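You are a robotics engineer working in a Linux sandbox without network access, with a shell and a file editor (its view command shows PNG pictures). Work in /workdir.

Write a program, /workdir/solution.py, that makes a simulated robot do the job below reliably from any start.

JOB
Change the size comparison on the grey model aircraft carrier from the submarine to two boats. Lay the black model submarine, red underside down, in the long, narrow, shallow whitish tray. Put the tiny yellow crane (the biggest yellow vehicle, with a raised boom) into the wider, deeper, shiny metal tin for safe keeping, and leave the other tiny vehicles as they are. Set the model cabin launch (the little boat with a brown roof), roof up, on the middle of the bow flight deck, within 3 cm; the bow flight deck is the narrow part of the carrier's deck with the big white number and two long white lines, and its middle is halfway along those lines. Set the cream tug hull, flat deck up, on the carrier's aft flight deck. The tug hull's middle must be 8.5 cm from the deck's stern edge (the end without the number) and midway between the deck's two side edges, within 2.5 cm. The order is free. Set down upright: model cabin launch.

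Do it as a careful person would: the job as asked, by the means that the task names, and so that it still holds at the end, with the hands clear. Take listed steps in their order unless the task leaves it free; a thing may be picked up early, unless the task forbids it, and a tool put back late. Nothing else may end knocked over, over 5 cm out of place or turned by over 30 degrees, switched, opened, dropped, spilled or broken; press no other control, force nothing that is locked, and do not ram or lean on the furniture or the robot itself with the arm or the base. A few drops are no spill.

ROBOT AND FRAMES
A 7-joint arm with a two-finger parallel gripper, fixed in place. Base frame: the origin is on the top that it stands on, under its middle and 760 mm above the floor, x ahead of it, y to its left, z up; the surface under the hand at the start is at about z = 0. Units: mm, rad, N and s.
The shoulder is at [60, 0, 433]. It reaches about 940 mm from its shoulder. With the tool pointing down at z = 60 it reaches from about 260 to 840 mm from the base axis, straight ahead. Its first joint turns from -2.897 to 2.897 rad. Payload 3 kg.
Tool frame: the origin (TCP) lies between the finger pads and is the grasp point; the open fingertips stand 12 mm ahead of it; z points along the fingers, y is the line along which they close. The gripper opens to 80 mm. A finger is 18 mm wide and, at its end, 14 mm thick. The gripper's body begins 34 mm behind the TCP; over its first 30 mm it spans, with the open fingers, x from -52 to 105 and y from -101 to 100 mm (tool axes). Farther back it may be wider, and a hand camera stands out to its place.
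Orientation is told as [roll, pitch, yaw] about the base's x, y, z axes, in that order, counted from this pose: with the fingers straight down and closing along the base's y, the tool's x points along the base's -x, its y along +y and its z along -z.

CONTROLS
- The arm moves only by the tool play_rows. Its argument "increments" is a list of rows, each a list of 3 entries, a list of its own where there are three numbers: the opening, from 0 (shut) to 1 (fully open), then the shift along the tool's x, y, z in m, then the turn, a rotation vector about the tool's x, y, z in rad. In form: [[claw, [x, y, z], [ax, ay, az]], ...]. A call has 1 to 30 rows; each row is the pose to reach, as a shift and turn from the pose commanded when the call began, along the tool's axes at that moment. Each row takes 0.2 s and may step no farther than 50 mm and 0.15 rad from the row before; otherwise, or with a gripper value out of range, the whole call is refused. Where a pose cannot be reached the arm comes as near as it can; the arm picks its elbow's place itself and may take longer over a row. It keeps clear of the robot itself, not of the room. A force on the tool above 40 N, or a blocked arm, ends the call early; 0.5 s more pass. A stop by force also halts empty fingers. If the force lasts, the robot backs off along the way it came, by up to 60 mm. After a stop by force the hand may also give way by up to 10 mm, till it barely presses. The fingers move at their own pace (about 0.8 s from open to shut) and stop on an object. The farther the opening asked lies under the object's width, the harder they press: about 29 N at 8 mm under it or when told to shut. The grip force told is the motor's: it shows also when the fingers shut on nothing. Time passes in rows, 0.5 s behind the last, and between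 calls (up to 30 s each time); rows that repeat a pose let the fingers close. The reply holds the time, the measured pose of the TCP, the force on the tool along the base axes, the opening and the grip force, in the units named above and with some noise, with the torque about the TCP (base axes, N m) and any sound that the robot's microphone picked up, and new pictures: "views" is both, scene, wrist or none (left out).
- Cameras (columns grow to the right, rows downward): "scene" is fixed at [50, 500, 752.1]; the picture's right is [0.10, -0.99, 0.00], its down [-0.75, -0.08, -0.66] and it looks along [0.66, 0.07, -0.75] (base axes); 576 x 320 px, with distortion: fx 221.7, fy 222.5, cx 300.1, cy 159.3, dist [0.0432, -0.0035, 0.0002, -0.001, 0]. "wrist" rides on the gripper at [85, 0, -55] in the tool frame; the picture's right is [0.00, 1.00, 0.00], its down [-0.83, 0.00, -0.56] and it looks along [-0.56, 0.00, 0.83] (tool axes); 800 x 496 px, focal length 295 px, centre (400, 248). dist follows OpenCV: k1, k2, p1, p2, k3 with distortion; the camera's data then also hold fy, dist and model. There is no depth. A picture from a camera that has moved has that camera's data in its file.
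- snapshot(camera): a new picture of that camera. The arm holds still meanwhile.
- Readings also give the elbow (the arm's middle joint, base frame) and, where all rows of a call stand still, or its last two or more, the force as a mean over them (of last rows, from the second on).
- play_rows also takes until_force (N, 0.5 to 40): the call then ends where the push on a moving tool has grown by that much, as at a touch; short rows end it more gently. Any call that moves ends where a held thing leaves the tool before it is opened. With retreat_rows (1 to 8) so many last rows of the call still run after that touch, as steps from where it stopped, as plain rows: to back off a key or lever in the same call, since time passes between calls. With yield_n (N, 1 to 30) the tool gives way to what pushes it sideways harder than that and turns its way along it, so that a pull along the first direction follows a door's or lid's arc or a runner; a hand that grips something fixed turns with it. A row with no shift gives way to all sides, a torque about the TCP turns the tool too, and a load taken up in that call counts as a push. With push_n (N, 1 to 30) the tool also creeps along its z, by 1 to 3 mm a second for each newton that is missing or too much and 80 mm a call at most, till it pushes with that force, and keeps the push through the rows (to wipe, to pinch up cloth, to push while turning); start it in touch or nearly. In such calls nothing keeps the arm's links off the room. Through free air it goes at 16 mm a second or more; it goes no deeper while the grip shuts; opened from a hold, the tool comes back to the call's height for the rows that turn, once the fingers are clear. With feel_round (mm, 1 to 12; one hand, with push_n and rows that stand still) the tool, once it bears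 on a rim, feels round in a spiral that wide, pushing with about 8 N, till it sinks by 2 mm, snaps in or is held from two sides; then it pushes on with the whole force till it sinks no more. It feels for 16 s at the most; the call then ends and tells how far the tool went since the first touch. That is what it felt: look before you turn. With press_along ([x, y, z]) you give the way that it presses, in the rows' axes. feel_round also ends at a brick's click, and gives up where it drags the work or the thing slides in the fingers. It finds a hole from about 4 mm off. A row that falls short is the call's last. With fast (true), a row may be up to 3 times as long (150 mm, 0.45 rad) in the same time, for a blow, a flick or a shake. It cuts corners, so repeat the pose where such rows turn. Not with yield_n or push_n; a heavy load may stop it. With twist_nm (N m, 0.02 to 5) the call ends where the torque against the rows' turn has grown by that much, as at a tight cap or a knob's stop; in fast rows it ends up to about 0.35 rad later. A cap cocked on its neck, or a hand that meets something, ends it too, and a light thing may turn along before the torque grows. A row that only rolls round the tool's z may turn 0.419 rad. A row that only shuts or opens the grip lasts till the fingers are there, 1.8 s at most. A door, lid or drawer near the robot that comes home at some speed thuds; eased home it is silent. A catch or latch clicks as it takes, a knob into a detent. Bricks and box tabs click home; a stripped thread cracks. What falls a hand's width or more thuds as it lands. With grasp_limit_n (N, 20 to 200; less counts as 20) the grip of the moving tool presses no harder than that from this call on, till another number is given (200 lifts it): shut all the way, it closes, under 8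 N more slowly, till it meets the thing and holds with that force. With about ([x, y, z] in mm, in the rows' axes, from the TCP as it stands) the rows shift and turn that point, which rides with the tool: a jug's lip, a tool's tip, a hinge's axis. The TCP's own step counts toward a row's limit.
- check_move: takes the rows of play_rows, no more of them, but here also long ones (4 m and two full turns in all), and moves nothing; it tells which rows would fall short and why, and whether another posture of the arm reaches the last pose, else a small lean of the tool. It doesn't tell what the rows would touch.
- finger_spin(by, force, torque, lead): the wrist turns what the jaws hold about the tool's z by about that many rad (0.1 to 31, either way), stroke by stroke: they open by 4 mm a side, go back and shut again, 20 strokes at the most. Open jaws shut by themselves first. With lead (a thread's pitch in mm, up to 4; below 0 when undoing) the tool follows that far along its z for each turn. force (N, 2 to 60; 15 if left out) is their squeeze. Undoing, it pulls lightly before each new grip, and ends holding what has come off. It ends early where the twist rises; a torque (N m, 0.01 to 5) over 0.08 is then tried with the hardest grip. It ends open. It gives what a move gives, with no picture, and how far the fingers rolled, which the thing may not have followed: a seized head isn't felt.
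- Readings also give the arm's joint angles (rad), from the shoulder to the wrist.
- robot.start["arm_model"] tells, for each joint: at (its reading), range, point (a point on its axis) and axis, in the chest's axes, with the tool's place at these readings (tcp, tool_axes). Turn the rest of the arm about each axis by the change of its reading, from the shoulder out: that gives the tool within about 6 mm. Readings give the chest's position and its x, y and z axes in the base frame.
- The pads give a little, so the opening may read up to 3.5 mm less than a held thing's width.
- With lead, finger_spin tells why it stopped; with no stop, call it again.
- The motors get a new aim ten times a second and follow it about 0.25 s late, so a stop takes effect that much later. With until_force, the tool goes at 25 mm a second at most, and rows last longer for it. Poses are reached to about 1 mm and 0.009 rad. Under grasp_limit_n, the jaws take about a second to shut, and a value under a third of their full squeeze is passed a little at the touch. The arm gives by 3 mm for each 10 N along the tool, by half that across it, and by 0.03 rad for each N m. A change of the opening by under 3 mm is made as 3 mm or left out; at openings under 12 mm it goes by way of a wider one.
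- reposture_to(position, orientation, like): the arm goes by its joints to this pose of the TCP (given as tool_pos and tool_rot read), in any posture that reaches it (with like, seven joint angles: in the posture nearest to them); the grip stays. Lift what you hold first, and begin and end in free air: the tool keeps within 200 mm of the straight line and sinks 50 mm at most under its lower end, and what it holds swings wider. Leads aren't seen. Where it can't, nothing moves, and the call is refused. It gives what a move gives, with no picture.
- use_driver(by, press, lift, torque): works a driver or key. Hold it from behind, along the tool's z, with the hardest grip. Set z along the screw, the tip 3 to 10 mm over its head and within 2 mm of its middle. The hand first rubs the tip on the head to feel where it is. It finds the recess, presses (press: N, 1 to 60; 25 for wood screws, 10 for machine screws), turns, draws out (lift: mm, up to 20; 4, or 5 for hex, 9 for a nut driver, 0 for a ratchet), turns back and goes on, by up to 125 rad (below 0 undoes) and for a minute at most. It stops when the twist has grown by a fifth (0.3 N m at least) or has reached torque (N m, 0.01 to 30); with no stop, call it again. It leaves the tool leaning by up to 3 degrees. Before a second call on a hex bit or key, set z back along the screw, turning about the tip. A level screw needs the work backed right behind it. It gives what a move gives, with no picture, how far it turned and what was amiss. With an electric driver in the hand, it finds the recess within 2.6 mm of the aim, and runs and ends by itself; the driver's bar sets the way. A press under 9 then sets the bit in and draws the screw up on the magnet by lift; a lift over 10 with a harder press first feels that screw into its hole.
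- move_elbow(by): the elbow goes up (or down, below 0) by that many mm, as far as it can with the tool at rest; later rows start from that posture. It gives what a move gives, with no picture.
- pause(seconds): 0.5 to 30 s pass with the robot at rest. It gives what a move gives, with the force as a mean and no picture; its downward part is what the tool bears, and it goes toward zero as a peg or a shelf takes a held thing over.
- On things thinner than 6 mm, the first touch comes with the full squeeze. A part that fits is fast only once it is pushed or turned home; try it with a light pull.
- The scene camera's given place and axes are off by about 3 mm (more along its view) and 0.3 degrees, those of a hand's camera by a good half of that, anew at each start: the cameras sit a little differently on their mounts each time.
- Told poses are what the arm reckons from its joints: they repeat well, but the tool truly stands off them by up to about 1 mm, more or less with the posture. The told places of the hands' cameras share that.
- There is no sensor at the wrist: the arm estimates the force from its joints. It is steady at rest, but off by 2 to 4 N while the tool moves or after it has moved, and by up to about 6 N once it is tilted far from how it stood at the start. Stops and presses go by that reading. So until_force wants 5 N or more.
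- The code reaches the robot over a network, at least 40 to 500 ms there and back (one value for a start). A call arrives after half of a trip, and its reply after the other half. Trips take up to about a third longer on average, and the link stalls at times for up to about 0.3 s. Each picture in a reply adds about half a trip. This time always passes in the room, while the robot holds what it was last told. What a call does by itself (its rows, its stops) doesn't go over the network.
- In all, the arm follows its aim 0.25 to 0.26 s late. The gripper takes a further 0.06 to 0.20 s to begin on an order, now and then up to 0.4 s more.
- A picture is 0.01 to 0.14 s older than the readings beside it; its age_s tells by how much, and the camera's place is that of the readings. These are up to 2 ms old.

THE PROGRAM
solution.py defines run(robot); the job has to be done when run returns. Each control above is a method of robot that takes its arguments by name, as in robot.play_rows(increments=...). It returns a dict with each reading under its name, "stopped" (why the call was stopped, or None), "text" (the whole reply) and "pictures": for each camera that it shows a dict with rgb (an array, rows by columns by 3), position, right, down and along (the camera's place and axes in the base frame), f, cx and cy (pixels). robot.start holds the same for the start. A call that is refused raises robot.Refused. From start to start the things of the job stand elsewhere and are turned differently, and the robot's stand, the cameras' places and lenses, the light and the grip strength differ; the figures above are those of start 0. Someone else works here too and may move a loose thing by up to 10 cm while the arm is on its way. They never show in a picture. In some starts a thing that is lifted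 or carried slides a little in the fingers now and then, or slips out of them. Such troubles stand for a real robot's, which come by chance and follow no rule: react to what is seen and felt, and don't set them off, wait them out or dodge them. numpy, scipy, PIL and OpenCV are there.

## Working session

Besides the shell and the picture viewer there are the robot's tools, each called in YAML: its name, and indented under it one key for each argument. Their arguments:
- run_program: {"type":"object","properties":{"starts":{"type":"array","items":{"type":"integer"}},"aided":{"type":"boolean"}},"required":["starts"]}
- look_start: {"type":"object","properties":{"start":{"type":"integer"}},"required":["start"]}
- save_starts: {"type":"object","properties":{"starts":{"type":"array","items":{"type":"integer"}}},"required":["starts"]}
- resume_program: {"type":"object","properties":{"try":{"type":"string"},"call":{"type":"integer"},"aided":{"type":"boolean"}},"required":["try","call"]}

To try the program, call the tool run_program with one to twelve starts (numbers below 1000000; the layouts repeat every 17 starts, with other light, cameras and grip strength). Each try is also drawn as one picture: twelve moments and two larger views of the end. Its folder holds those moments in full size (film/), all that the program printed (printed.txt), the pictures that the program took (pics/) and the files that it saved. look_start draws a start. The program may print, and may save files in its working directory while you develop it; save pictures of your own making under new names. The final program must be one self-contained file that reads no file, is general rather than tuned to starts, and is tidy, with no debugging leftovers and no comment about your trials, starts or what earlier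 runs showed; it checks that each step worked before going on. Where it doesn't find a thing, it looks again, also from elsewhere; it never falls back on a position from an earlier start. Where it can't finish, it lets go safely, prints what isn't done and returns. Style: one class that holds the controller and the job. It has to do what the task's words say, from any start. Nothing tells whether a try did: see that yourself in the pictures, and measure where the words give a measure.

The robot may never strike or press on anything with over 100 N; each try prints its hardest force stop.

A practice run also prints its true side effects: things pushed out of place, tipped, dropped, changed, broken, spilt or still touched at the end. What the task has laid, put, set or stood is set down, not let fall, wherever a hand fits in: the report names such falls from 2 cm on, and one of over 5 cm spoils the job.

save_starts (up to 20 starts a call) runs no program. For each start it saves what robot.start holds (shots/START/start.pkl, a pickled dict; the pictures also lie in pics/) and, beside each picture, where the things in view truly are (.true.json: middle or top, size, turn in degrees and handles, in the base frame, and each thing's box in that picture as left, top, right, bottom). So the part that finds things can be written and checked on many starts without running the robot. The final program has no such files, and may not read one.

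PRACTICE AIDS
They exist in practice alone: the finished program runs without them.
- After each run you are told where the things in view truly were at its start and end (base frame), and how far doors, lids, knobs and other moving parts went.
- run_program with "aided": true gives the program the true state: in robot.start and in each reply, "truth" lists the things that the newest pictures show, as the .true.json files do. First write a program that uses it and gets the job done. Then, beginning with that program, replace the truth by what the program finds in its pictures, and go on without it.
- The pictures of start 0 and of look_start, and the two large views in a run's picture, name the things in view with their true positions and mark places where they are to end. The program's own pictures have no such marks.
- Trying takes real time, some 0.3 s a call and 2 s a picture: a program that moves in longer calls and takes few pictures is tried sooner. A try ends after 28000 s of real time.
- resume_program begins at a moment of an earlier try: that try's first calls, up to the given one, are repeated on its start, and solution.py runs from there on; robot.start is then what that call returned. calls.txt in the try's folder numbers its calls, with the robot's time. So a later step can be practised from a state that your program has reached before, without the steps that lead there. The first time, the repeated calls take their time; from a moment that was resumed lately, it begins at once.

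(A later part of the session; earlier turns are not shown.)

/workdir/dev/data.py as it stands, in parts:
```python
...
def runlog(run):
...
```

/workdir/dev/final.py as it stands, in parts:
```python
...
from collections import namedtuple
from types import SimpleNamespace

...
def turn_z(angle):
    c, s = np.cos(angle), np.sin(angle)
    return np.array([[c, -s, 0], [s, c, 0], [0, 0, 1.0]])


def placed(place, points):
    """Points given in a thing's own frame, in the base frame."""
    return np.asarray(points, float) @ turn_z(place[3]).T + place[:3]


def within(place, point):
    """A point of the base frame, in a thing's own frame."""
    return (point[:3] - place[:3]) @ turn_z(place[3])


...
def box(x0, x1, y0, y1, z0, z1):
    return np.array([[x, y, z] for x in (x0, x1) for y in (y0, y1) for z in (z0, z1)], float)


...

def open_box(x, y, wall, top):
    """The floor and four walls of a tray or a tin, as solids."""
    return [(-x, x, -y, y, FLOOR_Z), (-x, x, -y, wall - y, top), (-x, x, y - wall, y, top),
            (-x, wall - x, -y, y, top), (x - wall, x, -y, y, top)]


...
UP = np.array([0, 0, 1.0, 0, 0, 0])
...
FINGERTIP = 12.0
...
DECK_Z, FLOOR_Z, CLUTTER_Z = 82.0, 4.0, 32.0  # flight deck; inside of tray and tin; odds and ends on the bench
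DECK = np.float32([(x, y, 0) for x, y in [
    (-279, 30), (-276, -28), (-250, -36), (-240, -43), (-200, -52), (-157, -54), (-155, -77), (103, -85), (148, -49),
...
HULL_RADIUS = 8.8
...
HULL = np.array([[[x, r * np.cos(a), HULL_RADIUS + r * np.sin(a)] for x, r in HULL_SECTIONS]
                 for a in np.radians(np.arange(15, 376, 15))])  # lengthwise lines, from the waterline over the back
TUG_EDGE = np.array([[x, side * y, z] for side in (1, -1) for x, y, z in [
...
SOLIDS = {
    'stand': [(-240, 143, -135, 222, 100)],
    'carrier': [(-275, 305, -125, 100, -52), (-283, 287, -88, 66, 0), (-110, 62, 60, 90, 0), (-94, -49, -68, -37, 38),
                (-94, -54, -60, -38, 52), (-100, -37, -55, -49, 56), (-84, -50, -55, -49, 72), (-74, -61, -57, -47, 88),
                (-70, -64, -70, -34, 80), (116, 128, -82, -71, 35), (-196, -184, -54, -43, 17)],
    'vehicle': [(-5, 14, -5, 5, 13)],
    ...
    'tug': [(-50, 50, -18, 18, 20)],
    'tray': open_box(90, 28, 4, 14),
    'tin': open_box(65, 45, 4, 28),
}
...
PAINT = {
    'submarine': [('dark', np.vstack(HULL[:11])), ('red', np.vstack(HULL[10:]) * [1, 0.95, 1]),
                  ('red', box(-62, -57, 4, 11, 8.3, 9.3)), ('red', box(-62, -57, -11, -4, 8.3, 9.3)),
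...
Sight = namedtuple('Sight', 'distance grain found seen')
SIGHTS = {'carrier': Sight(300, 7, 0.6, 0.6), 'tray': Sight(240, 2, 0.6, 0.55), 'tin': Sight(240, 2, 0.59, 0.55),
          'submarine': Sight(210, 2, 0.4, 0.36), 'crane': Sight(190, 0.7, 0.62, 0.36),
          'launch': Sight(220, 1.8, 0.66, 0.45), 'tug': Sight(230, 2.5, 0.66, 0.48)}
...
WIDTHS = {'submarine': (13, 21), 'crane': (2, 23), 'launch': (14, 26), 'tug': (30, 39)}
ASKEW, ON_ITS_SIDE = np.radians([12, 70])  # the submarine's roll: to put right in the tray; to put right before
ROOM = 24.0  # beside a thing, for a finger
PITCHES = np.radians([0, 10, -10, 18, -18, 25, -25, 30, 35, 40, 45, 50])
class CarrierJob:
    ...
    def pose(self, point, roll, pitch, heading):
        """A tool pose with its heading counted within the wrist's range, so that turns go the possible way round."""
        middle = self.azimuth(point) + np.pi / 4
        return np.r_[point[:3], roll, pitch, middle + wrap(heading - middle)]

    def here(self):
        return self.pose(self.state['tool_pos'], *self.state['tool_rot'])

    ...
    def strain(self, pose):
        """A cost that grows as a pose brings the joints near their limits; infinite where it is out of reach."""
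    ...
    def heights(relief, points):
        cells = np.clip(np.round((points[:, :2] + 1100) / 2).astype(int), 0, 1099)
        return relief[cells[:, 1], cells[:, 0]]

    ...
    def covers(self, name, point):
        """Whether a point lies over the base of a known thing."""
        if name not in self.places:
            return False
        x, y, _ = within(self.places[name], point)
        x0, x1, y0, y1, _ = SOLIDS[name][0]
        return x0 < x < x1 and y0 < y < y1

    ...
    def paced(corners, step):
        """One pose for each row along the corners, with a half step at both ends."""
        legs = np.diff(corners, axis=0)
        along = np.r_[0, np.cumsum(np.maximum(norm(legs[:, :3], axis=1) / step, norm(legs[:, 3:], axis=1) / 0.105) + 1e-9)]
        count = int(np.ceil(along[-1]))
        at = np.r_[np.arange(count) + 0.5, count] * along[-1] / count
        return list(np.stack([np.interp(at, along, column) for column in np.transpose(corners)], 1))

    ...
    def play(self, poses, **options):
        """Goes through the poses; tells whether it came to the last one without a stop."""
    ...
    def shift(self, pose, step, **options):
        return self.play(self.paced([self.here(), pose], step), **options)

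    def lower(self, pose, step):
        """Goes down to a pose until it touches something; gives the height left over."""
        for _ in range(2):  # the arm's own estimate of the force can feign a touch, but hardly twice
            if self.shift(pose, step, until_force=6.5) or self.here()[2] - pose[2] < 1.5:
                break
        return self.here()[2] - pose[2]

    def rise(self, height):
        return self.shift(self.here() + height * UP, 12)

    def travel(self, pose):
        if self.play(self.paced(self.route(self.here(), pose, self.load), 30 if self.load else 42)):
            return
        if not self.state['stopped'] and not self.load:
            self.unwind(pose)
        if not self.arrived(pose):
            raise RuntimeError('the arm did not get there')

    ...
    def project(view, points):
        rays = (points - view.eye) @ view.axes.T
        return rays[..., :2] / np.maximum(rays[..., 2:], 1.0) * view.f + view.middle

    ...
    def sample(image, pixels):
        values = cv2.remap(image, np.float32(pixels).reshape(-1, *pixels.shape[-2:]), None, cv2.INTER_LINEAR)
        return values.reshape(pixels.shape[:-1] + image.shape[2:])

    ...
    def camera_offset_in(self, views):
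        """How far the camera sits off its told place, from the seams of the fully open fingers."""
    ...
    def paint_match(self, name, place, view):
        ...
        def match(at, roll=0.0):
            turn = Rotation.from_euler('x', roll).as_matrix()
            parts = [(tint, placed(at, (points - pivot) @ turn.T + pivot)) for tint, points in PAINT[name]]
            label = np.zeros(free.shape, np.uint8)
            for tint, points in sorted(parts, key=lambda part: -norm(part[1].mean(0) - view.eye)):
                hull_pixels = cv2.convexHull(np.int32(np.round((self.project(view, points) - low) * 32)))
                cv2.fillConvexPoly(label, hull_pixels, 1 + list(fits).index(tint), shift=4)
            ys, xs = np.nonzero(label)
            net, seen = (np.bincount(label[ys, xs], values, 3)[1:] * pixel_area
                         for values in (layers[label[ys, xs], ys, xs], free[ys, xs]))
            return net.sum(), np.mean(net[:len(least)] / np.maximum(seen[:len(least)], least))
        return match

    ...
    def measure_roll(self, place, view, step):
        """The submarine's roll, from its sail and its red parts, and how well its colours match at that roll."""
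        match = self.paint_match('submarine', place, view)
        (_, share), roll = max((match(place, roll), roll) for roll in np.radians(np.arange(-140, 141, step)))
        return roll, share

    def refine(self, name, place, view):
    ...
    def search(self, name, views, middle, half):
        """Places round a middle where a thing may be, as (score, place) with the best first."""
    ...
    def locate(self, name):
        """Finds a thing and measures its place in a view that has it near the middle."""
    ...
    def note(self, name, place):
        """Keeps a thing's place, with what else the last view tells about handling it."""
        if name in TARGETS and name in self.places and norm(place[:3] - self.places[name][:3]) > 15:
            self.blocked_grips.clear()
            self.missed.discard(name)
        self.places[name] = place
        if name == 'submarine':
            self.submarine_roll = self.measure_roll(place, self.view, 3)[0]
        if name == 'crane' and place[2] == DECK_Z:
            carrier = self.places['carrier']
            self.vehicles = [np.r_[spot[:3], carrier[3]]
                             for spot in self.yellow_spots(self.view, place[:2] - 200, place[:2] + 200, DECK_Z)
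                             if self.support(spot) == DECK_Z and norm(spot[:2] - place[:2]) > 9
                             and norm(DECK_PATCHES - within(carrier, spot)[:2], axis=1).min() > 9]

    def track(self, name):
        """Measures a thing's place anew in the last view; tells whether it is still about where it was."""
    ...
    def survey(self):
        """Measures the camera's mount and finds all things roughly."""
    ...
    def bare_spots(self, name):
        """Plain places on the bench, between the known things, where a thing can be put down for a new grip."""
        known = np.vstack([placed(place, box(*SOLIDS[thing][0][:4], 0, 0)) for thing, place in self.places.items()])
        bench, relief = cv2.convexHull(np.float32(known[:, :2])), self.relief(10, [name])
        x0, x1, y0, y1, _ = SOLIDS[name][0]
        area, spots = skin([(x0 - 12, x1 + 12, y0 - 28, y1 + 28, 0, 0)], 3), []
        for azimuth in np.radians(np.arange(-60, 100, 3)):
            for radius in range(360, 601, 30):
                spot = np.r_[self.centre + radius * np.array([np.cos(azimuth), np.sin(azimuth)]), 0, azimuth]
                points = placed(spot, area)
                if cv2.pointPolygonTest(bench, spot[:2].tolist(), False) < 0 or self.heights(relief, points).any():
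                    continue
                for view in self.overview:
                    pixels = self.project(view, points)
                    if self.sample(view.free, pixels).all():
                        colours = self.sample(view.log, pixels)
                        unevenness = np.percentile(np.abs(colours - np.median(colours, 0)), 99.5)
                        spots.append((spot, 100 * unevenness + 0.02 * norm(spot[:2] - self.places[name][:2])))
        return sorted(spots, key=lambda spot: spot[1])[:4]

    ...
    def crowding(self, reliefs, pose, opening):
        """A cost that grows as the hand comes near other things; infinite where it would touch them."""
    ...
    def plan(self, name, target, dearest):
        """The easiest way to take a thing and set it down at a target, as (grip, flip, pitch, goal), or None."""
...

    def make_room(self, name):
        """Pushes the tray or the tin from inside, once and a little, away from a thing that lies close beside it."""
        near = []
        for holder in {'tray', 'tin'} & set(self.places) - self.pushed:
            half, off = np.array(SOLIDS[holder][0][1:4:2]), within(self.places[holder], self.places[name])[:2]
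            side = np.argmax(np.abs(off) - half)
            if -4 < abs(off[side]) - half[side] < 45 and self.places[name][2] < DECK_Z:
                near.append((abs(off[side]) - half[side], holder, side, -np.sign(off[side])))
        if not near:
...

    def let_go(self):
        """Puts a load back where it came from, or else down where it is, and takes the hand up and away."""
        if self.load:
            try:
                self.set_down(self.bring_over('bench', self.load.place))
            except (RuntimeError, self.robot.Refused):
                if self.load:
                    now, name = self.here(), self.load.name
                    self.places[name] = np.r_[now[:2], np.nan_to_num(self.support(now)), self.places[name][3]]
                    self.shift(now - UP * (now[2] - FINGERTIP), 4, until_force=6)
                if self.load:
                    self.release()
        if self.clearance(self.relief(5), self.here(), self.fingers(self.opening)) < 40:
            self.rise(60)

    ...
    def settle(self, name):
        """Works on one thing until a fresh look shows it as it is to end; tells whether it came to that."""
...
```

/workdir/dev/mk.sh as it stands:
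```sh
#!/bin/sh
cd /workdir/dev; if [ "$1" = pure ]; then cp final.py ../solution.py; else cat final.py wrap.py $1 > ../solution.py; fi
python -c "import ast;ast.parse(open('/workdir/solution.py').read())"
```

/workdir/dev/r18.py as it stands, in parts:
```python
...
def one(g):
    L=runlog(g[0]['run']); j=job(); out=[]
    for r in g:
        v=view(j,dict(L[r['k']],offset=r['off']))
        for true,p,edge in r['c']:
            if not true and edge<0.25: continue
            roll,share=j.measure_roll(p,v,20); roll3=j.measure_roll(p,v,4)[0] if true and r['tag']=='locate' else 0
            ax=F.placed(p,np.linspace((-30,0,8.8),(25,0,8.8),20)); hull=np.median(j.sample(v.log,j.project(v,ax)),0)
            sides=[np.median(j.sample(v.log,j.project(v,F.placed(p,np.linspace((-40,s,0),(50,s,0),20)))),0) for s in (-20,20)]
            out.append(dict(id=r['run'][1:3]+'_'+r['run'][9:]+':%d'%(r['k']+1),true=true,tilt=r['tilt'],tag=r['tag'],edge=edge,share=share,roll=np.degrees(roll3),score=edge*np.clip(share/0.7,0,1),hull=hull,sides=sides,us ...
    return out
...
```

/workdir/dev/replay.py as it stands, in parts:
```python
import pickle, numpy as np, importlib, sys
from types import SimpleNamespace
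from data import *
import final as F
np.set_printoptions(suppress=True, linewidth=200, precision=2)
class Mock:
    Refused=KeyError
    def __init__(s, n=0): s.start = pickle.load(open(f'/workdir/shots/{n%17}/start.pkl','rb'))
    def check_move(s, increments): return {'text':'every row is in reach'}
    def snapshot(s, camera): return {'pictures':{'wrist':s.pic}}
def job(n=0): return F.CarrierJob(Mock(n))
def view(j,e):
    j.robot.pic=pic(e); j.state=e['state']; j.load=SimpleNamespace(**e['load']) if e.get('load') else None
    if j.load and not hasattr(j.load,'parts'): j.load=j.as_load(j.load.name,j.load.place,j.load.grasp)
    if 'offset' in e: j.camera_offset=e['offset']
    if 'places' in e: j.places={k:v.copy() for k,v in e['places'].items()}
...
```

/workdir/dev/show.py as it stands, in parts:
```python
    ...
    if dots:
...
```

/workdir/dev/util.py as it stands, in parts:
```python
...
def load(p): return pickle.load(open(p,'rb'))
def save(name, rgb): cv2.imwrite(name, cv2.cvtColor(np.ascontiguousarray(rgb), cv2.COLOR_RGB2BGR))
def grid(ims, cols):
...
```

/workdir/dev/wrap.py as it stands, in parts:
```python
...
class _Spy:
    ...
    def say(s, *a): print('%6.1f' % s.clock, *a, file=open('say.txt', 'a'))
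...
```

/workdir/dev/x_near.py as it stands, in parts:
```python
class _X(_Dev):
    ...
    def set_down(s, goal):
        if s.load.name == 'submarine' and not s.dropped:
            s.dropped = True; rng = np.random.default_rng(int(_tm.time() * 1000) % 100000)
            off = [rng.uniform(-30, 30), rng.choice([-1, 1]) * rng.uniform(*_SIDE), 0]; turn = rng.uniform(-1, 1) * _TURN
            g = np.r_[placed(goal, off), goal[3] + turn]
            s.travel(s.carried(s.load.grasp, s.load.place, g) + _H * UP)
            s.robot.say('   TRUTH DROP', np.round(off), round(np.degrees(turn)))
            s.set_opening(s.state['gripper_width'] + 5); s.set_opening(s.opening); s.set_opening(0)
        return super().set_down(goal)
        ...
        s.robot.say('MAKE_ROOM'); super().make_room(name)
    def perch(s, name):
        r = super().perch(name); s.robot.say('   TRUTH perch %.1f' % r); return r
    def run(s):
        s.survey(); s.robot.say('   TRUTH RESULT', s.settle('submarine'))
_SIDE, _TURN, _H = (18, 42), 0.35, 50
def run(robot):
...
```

View /tmp/a.png

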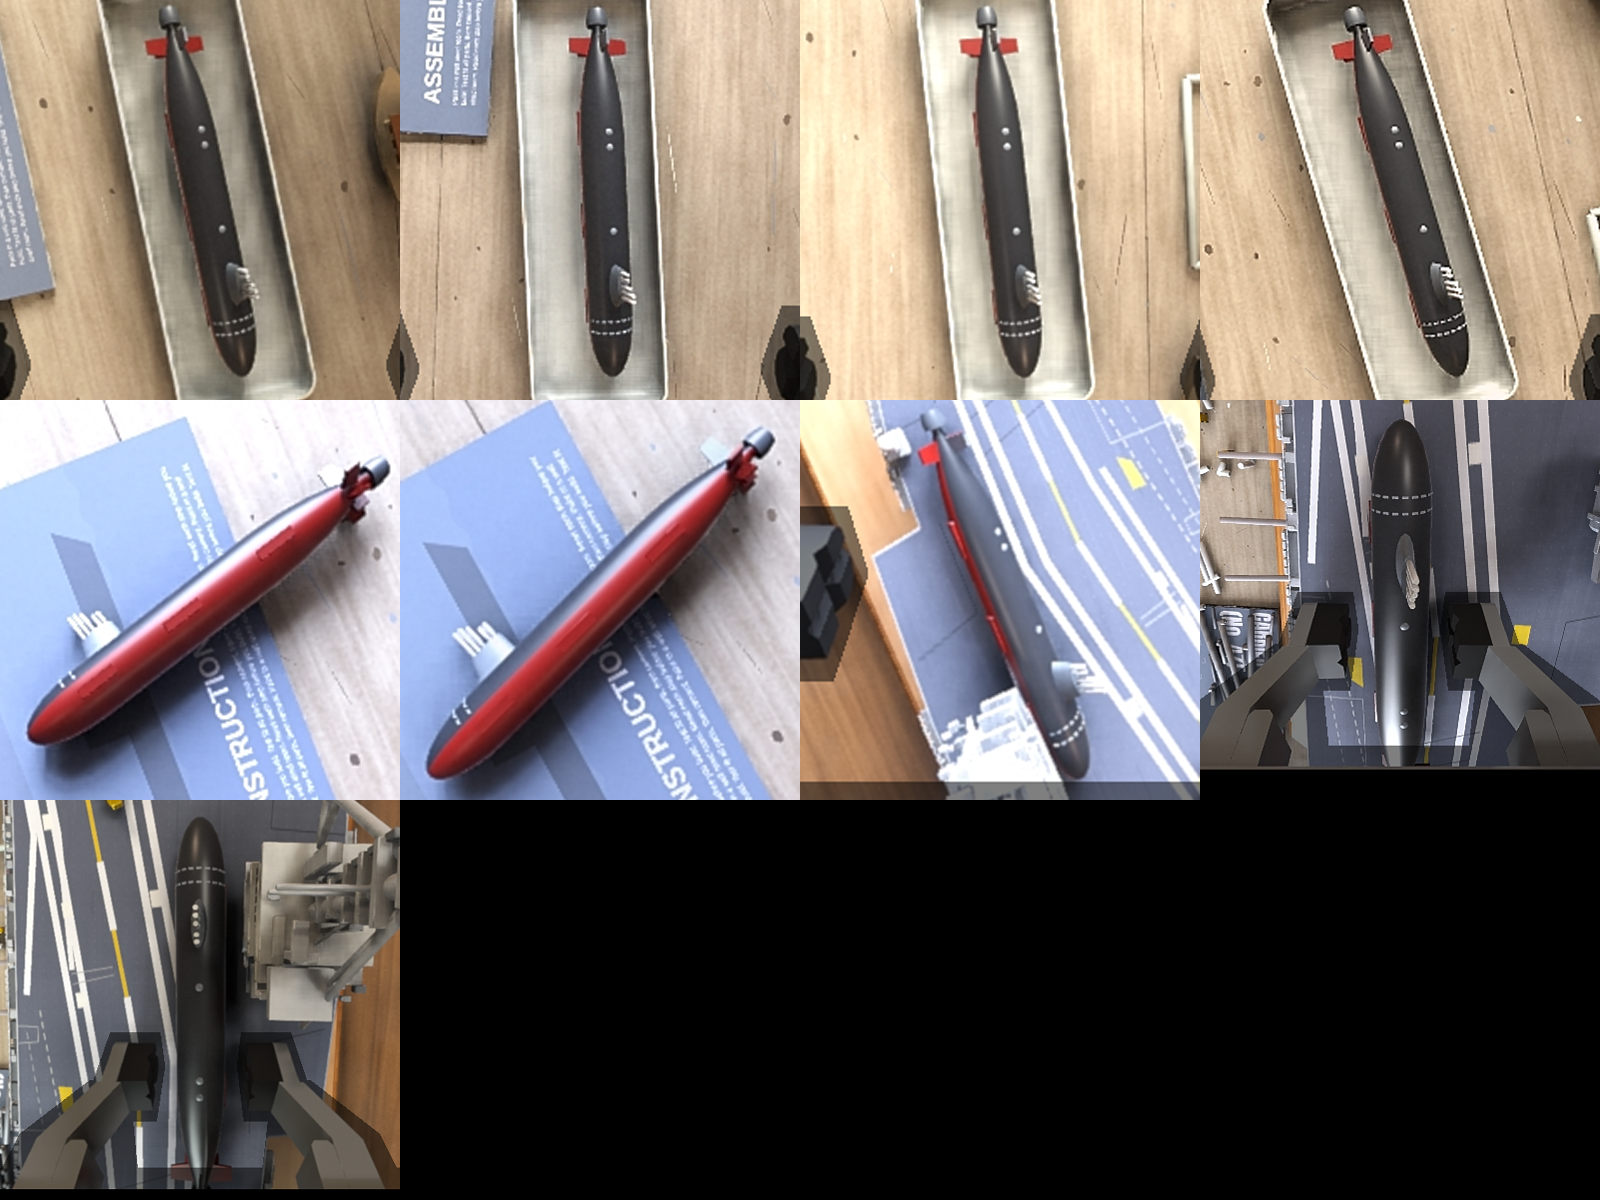

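```bash
cd /workdir/dev; python - <<'E'
s=open('final.py').read()
def rep(a,b):
    global s
    assert s.count(a)==1,(s.count(a),a); s=s.replace(a,b)
rep("""[('dark', np.vstack(HULL[:11])), ('red', np.vstack(HULL[10:]) * [1, 0.95, 1]),""","""[('dark', np.vstack(HULL[:13])), ('red', np.vstack(HULL[12:])),""")
rep("np.arange(15, 376, 15))])  # lengthwise lines, from the waterline over the back","np.arange(0, 361, 15))])  # lengthwise lines: over the back, then under the keel")
rep("""            return net.sum(), np.mean(net[:len(least)] / np.maximum(seen[:len(least)], least))
""","""            seen = np.maximum(seen[:len(least)], least)
            return net.sum(), np.average(net[:len(least)] / seen, weights=np.maximum(seen, seen[-1]))
""")
rep("""        return roll, share
""","""        return roll - np.clip(0.2 * roll, -0.23, 0.23), share  # blur makes the red seem wider than it is
""")
open('final.py','w').write(s)
E
sed -i 's/j.measure_roll(p,v,4)/j.measure_roll(p,v,3.5)/' r18.py;OMP_NUM_THREADS=1 python r18.py
```

```text
locate 0 62 median 0.75 11_48:9 0.40(e0.60 s0.47 t9) 18_84:15 0.66(e0.66 s0.91 t10) 16_62:12 0.66(e0.66 s0.93 t1) 11_50:13 0.67(e0.67 s0.89 t7)
locate 15 49 median 0.62 13_48:10 0.43(e0.54 s0.56 t56) 13_48:12 0.48(e0.58 s0.58 t56) 12_41:11 0.50(e0.50 s0.82 t50) 18_85:13 0.51(e0.53 s0.67 t22)
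locate 70 20 median 0.68 13_43:12 0.49(e0.49 s0.86 t112) 18_81:12 0.56(e0.56 s0.86 t130) 18_81:13 0.57(e0.57 s0.86 t130) 18_82:23 0.58(e0.68 s0.59 t104)
pick 0 98 median 0.72 10_6:14 0.35(e0.74 s0.33 t2) 14_56:15 0.36(e0.82 s0.30 t7) 11_48:14 0.37(e0.69 s0.38 t9) 11_48:8 0.47(e0.50 s0.66 t9)
pick 15 40 median 0.59 13_48:8 0.34(e0.43 s0.56 t56) 12_41:9 0.45(e0.45 s0.83 t50) 12_41:15 0.47(e0.47 s0.80 t50) 16_65:8 0.49(e0.49 s0.85 t50)
pick 70 4 median 0.68 18_82:20 0.60(e0.60 s0.83 t103) 18_82:19 0.67(e0.67 s0.85 t103) 18_82:15 0.68(e0.68 s0.86 t103) 18_82:18 0.69(e0.69 s0.86 t103)
neg 17_74:6 0.24(e0.26 s0.65 t0) 13_43:156 0.23(e0.36 s0.45 t115) 18_86:24 0.21(e0.41 s0.36 t110) 18_82:22 0.17(e0.31 s0.38 t104) 13_48:113 0.15(e0.32 s0.33 t56) 13_48:20 0.15(e0.33 s0.32 t56) 13_35:97 0.15(e0.31 s0.34 t111) 18_86:24 0.15(e0.38 s0.27 t110)
roll [(9, 25), (15, 11), (16, 5), (16, 16), (17, 13), (17, 16), (18, 16), (19, 16), (19, 19), (19, 27), (19, 30), (21, 16), (21, 30), (22, 22), (22, 25), (22, 27), (22, 30), (26, 30), (26, 33), (27, 25), (27, 30), (27, 36), (41, 44), (46, 42), (46, 44), (46, 50), (50, 50), (50, 53), (56, 56), (56, 60), (59, 63), (64, 63), (66, 63), (83, 81), (103, 105), (104, 102), (104, 105), (104, 109), (110, 112), (110, 116), (111, 112), (112, 123), (130, 126)]
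```

```bash
cd /workdir/dev; python - <<'E'
s=open('final.py').read()
def rep(a,b):
    global s
    assert s.count(a)==1,(s.count(a),a); s=s.replace(a,b)
rep("Sight(210, 2, 0.4, 0.36)","Sight(210, 2, 0.37, 0.3)")
rep("self.measure_roll(place, self.view, 3)[0]","self.measure_roll(place, self.view, 4)[0]")
rep("np.radians([12, 70])","np.radians([12, 58])")
a=s.index("    def make_room(self, name):"); b=s.index("    def let_go(self):")
s=s[:a]+'''    def push(self, name, point, way):
        """Pushes a thing at a point along a level way, with the side of the shut fingertips."""
        ahead, reliefs, options = way / norm(way), self.reliefs([name]), []
        for quarter in range(4):
            touch = point - ahead * (9, 14)[quarter % 2] + [0, 0, FINGERTIP]
            heading = np.arctan2(way[1], way[0]) + quarter * np.pi / 2
            ends = [self.pose(end, 0, 0, heading) for end in (touch - 5 * ahead, touch + way)]
            options.append((sum(self.crowding(reliefs, end, 0) + self.strain(end) for end in ends), *ends))
        cost, start, end = min(options, key=lambda option: option[0])
        if cost == np.inf:
            raise RuntimeError(f'the hand has no room to push the {name}')
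        self.opening = 0.0
        self.travel(start + 50 * UP)
        if self.lower(start, 4) > 2:
            raise RuntimeError('something is in the way of the hand')
        self.shift(end, 2.5, until_force=12)
        self.shift(self.here() - np.r_[4 * ahead, 0, 0, 0], 4)
        self.rise(60)

    def make_room(self, name):
        """Pushes the tray or the tin from inside, once and a little, away from a thing that lies close beside it."""
        near = []
        for holder in {'tray', 'tin'} & set(self.places) - self.pushed:
            half, off = np.array(SOLIDS[holder][0][1:4:2]), within(self.places[holder], self.places[name])[:2]
            side = np.argmax(np.abs(off) - half)
            if -WALL < abs(off[side]) - half[side] < 45 and self.places[name][2] < DECK_Z:
                near.append((abs(off[side]) - half[side], holder, -np.sign(off[side]) * np.eye(3)[side], half[side]))
        if not near:
            raise RuntimeError('the hand finds no room to take it and set it down')
        _, holder, away, half = min(near, key=lambda option: option[0])
        self.pushed.add(holder)
        wall = placed(self.places[holder], away * (half - WALL) + [0, 0, FLOOR_Z + 3])
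        self.push(holder, wall, FINGER_ROOM * turn_z(self.places[holder][3]) @ away)
        self.locate(holder)

    def roll_upright(self):
        """Takes a step toward bringing the submarine onto its keel."""
        place, roll = self.places['submarine'], abs(self.submarine_roll)
        ahead, sail = np.sign(self.submarine_roll) * turn_z(place[3])[:, 1], placed(place, [36, 0, 2 * HULL_RADIUS + 2])
        room = np.inf
        if self.covers('tray', place):
            room = max(SOLIDS['tray'][0][3] - WALL - HULL_RADIUS - (sail - self.places['tray'][:3]) @ ahead, 0)
        way = min(HULL_RADIUS * roll, room)
        if roll < ON_ITS_SIDE:  # the sail serves as a lever
            lean = 25 * np.sin(roll)
            self.push('submarine', sail - (lean + 2) * ahead, (lean + way) * ahead)
        elif room < 11:  # the hull must come away from the wall before it can roll
            self.push('submarine', placed(place, [10, 0, 11.5]) + HULL_RADIUS * ahead, (room - 14) * ahead)
        else:
            self.stroke(placed(place, [-10, 0, 2 * HULL_RADIUS]), 2.3 * way * ahead)

    def stroke(self, point, way):
        """Rolls the hull along under the shut fingertips, which rest on a point of its top."""
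        heading, tool = np.arctan2(way[1], way[0]), point - way / 4 + [0, 0, FINGERTIP]
        start = min((self.pose(tool, 0, 0, heading + side * np.pi / 2) for side in (1, -1)), key=self.strain)
        self.opening = 0.0
        self.travel(start + 50 * UP)
        self.shift(start + 8 * UP, 5, until_force=7)
        if self.shift(start - 4 * UP, 1, until_force=5) or self.here()[2] > start[2] + 6:
            raise RuntimeError('the fingertips did not meet the hull')
        touch = self.here() - 0.8 * UP
        end = touch + np.r_[way, 0, 0, 0]
        self.play([touch, touch] + self.paced([touch, end], 2) + [end, end])
        self.shift(self.here() + 6 * UP, 2)
        self.rise(50)

'''+s[b:]
rep("ROOM = 24.0  # beside a thing, for a finger","FINGER_ROOM = 24.0  # what a finger needs beside a thing")
rep('''def open_box(x, y, wall, top):''','''def open_box(x, y, top):''')
rep('''    return [(-x, x, -y, y, FLOOR_Z), (-x, x, -y, wall - y, top), (-x, x, y - wall, y, top),
            (-x, wall - x, -y, y, top), (x - wall, x, -y, y, top)]''','''    return [(-x, x, -y, y, FLOOR_Z), (-x, x, -y, WALL - y, top), (-x, x, y - WALL, y, top),
            (-x, WALL - x, -y, y, top), (x - WALL, x, -y, y, top)]''')
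rep("open_box(90, 28, 4, 14)","open_box(90, 28, 14)"); rep("open_box(65, 45, 4, 28)","open_box(65, 45, 28)")
rep("DECK = np.float32(","WALL = 4.0  # of tray and tin\nDECK = np.float32(")
rep("""        for azimuth in np.radians(np.arange(-60, 100, 3)):
            for radius in range(360, 601, 30):
                spot = np.r_[self.centre + radius * np.array([np.cos(azimuth), np.sin(azimuth)]), 0, azimuth]
                points = placed(spot, area)
                if cv2.pointPolygonTest(bench, spot[:2].tolist(), False) < 0 or self.heights(relief, points).any():
                    continue
                for view in self.overview:
                    pixels = self.project(view, points)
                    if self.sample(view.free, pixels).all():
                        colours = self.sample(view.log, pixels)
                        unevenness = np.percentile(np.abs(colours - np.median(colours, 0)), 99.5)
                        spots.append((spot, 100 * unevenness + 0.02 * norm(spot[:2] - self.places[name][:2])))
""","""        for azimuth, radius, turn in product(np.radians(range(-60, 100, 3)), range(330, 631, 30), range(4)):
            spot = np.r_[self.centre + radius * np.array([np.cos(azimuth), np.sin(azimuth)]), 0, turn * np.pi / 4]
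            points = placed(spot, area)
            if cv2.pointPolygonTest(bench, spot[:2].tolist(), False) < 0 or self.heights(relief, points).any():
                continue
            for view in self.overview:
                pixels = self.project(view, points)
                if self.sample(view.free, pixels).all():
                    colours = self.sample(view.log, pixels)
                    unevenness = np.percentile(np.abs(colours - np.median(colours, 0)), 99.5)
                    spots.append((spot, 100 * unevenness + 0.02 * norm(spot[:2] - self.places[name][:2])))
""")
rep("from types import","from itertools import product\nfrom types import")
open('final.py','w').write(s)
E
cat > r19.py <<'E'
from show import *
import time
ims=[]
for run in sys.argv[2:]:
    L=runlog(run); j=job(); off=j.camera_offset_in([view(j,dict(e,offset=np.zeros(3))) for e in L[:4]])
    j.overview=[view(j,dict(e,offset=off)) for e in L[:4]]; j.places={k:v.copy() for k,v in L[7]['places'].items()}
    t=time.time(); S=j.bare_spots(sys.argv[1]); print(run,'%.1fs'%(time.time()-t),[(s.round(1).tolist(),int(c)) for s,c in S[:4:3]])
    v=min(j.overview,key=lambda v:np.linalg.norm(v.eye[:2]-S[0][0][:2])); im=v.rgb.copy()
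    for s,c in S: cv2.polylines(im,[np.int32(j.project(v,F.placed(s,F.box(-75,75,-10,10,0,0)[[0,2,6,4]])))],True,(0,255,0))
    ims.append(cv2.resize(im,(533,330),interpolation=cv2.INTER_AREA))
save('/tmp/a.png',grid(ims,3))
E
python r19.py submarine 018_start8{0,1,2,3,4,5,6,7} 017_start73
```

```text
018_start80 0.2s [([361.3, 334.5, 0.0, 0.0], 12), ([361.3, 334.5, 0.0, 0.0], 12)]
018_start81 0.2s [([337.0, 179.8, 0.0, 0.8], 21), ([346.0, 165.1, 0.0, 0.8], 22)]
018_start82 0.2s [([439.2, 341.4, 0.0, 1.6], 16), ([439.2, 341.4, 0.0, 1.6], 17)]
018_start83 0.3s [([399.6, 339.5, 0.0, 0.8], 14), ([439.2, 341.4, 0.0, 1.6], 16)]
018_start84 0.3s [([192.2, 492.7, 0.0, 1.6], 20), ([243.0, 476.2, 0.0, 1.6], 21)]
018_start85 0.2s [([399.6, 339.5, 0.0, 0.0], 13), ([361.3, 334.5, 0.0, 0.0], 15)]
018_start86 0.2s [([409.9, 283.3, 0.0, 2.4], 16), ([409.9, 283.3, 0.0, 2.4], 17)]
018_start87 0.2s [([388.4, 34.6, 0.0, 0.0], 16), ([389.7, 17.4, 0.0, 0.0], 17)]
017_start73 0.2s [([507.7, -46.9, 0.0, 0.0], 14), ([537.6, -50.1, 0.0, 0.8], 15)]
```

View /tmp/a.png

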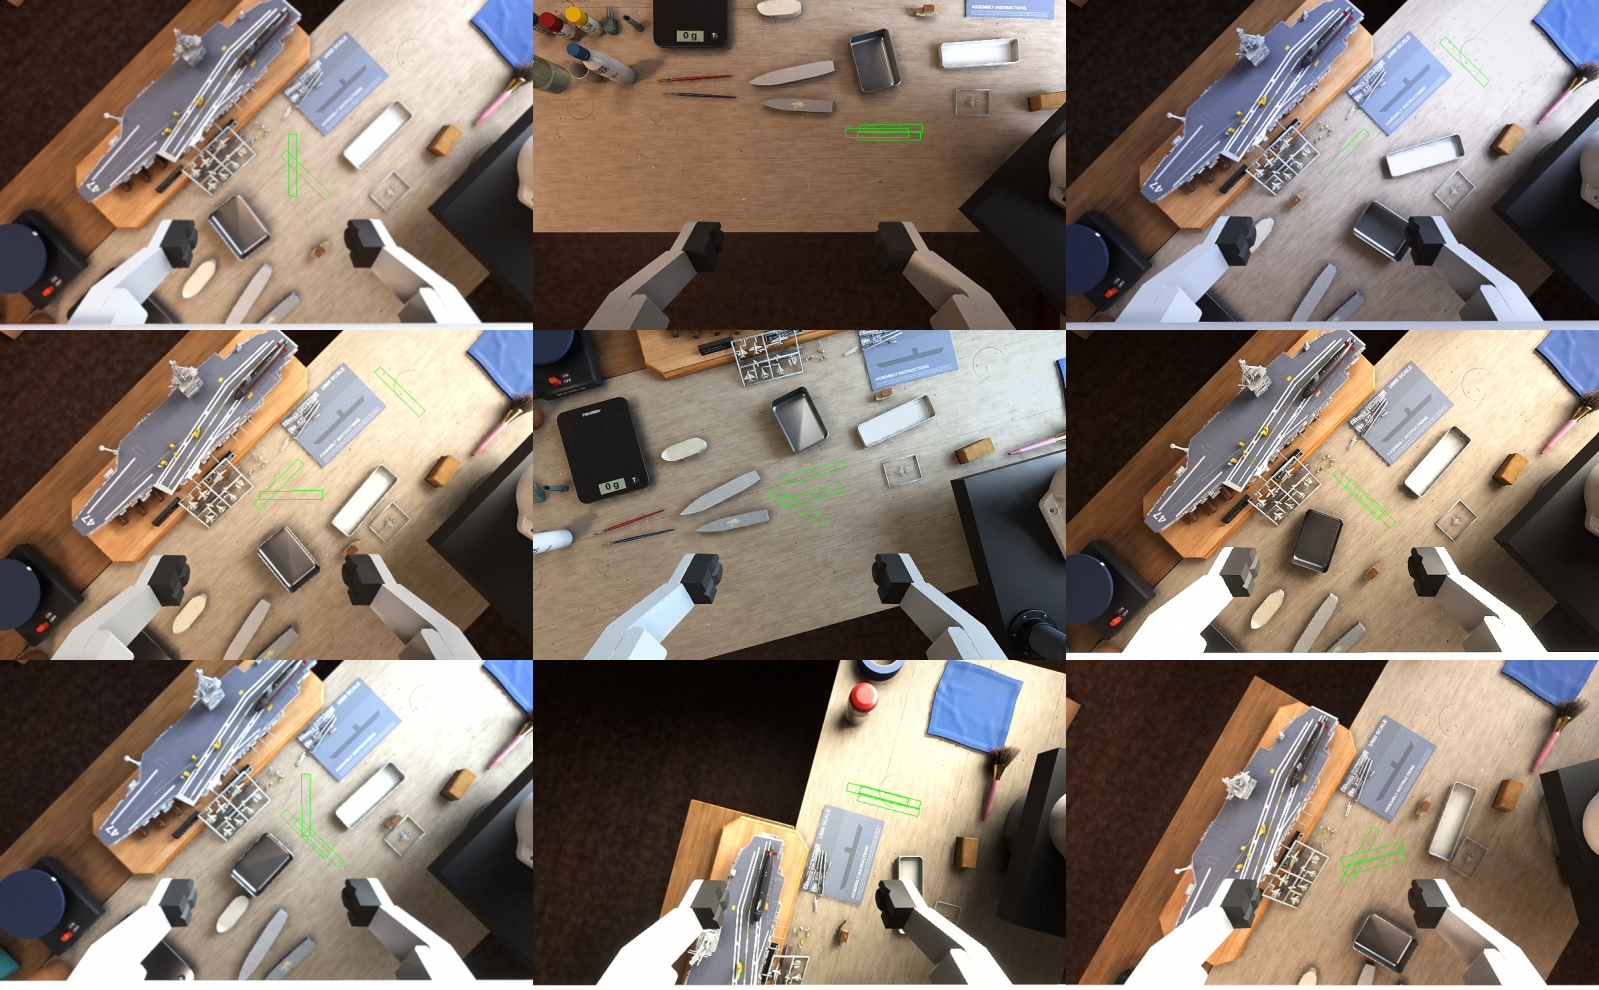

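```bash
cd /workdir/dev; python - <<'E'
s=open('x_near.py').read()
s=s.replace("if s.load.name == 'submarine' and not s.dropped:\n            s.dropped = True;","if s.load.name == 'submarine' and s.dropped < _N and s.covers('tray', goal):\n            s.dropped += 1; s.pushed = set();")
s=s.replace("s.survey(); s.robot.say('   TRUTH RESULT', s.settle('submarine'))","s.survey(); s.robot.say('   TRUTH RESULT', s.settle('submarine') or s.settle('submarine'))")
s=s.replace("_SIDE, _TURN, _H = (18, 42), 0.35, 50","_SIDE, _TURN, _H, _N = (10, 32), 0.4, 50, 3")
s=s.replace("    def perch(s, name):","""    def push(s, name, point, way):
        s.robot.say('PUSH', name, round(norm(way))); super().push(name, point, way)
    def stroke(s, point, way):
        s.robot.say('STROKE', round(norm(way))); super().stroke(point, way)
    def perch(s, name):""")
open('x_near.py','w').write(s)
E
cat > s2.sh <<'E'
#!/bin/sh
for d in /workdir/runs/$1_start${2:-*}; do echo "== ${d##*/}"; sed -n '/TRUTH DROP/,$p' $d/say.txt | grep -v 'STOP.*force on the tool changed\|TRUTH moved\|track.*True\|search.*tray\|search.*carrier\|slipped\|ROLL_UP\|perch 0.0\|plan.*None\|MAKE_ROOM\|release' | sed 's/array(//g; s/ cpu.*//; s/  */ /g; s/ *[0-9.]* search#\([0-9]*\) submarine \([0-9]\) \([0-9.]*\) .*rival.*/#\1:\3/; s/^ *[0-9.]* //; s/TRUTH //; s/plan submarine \([a-z]*\) [0-9]* (\[ *\([-0-9]*\)\. , 0\. , \([0-9.]*\), \([0-9]*\).*/plan \1 \2 \3 \4/; s/ z \[.*\] tilt/ t/' | cut -c1-110 | head -${N:-70} | tr '\n' '|' | sed 's/|DROP/\nDROP/g'; echo; done
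E
./mk.sh x_near.py
```

```text
(no output)
```

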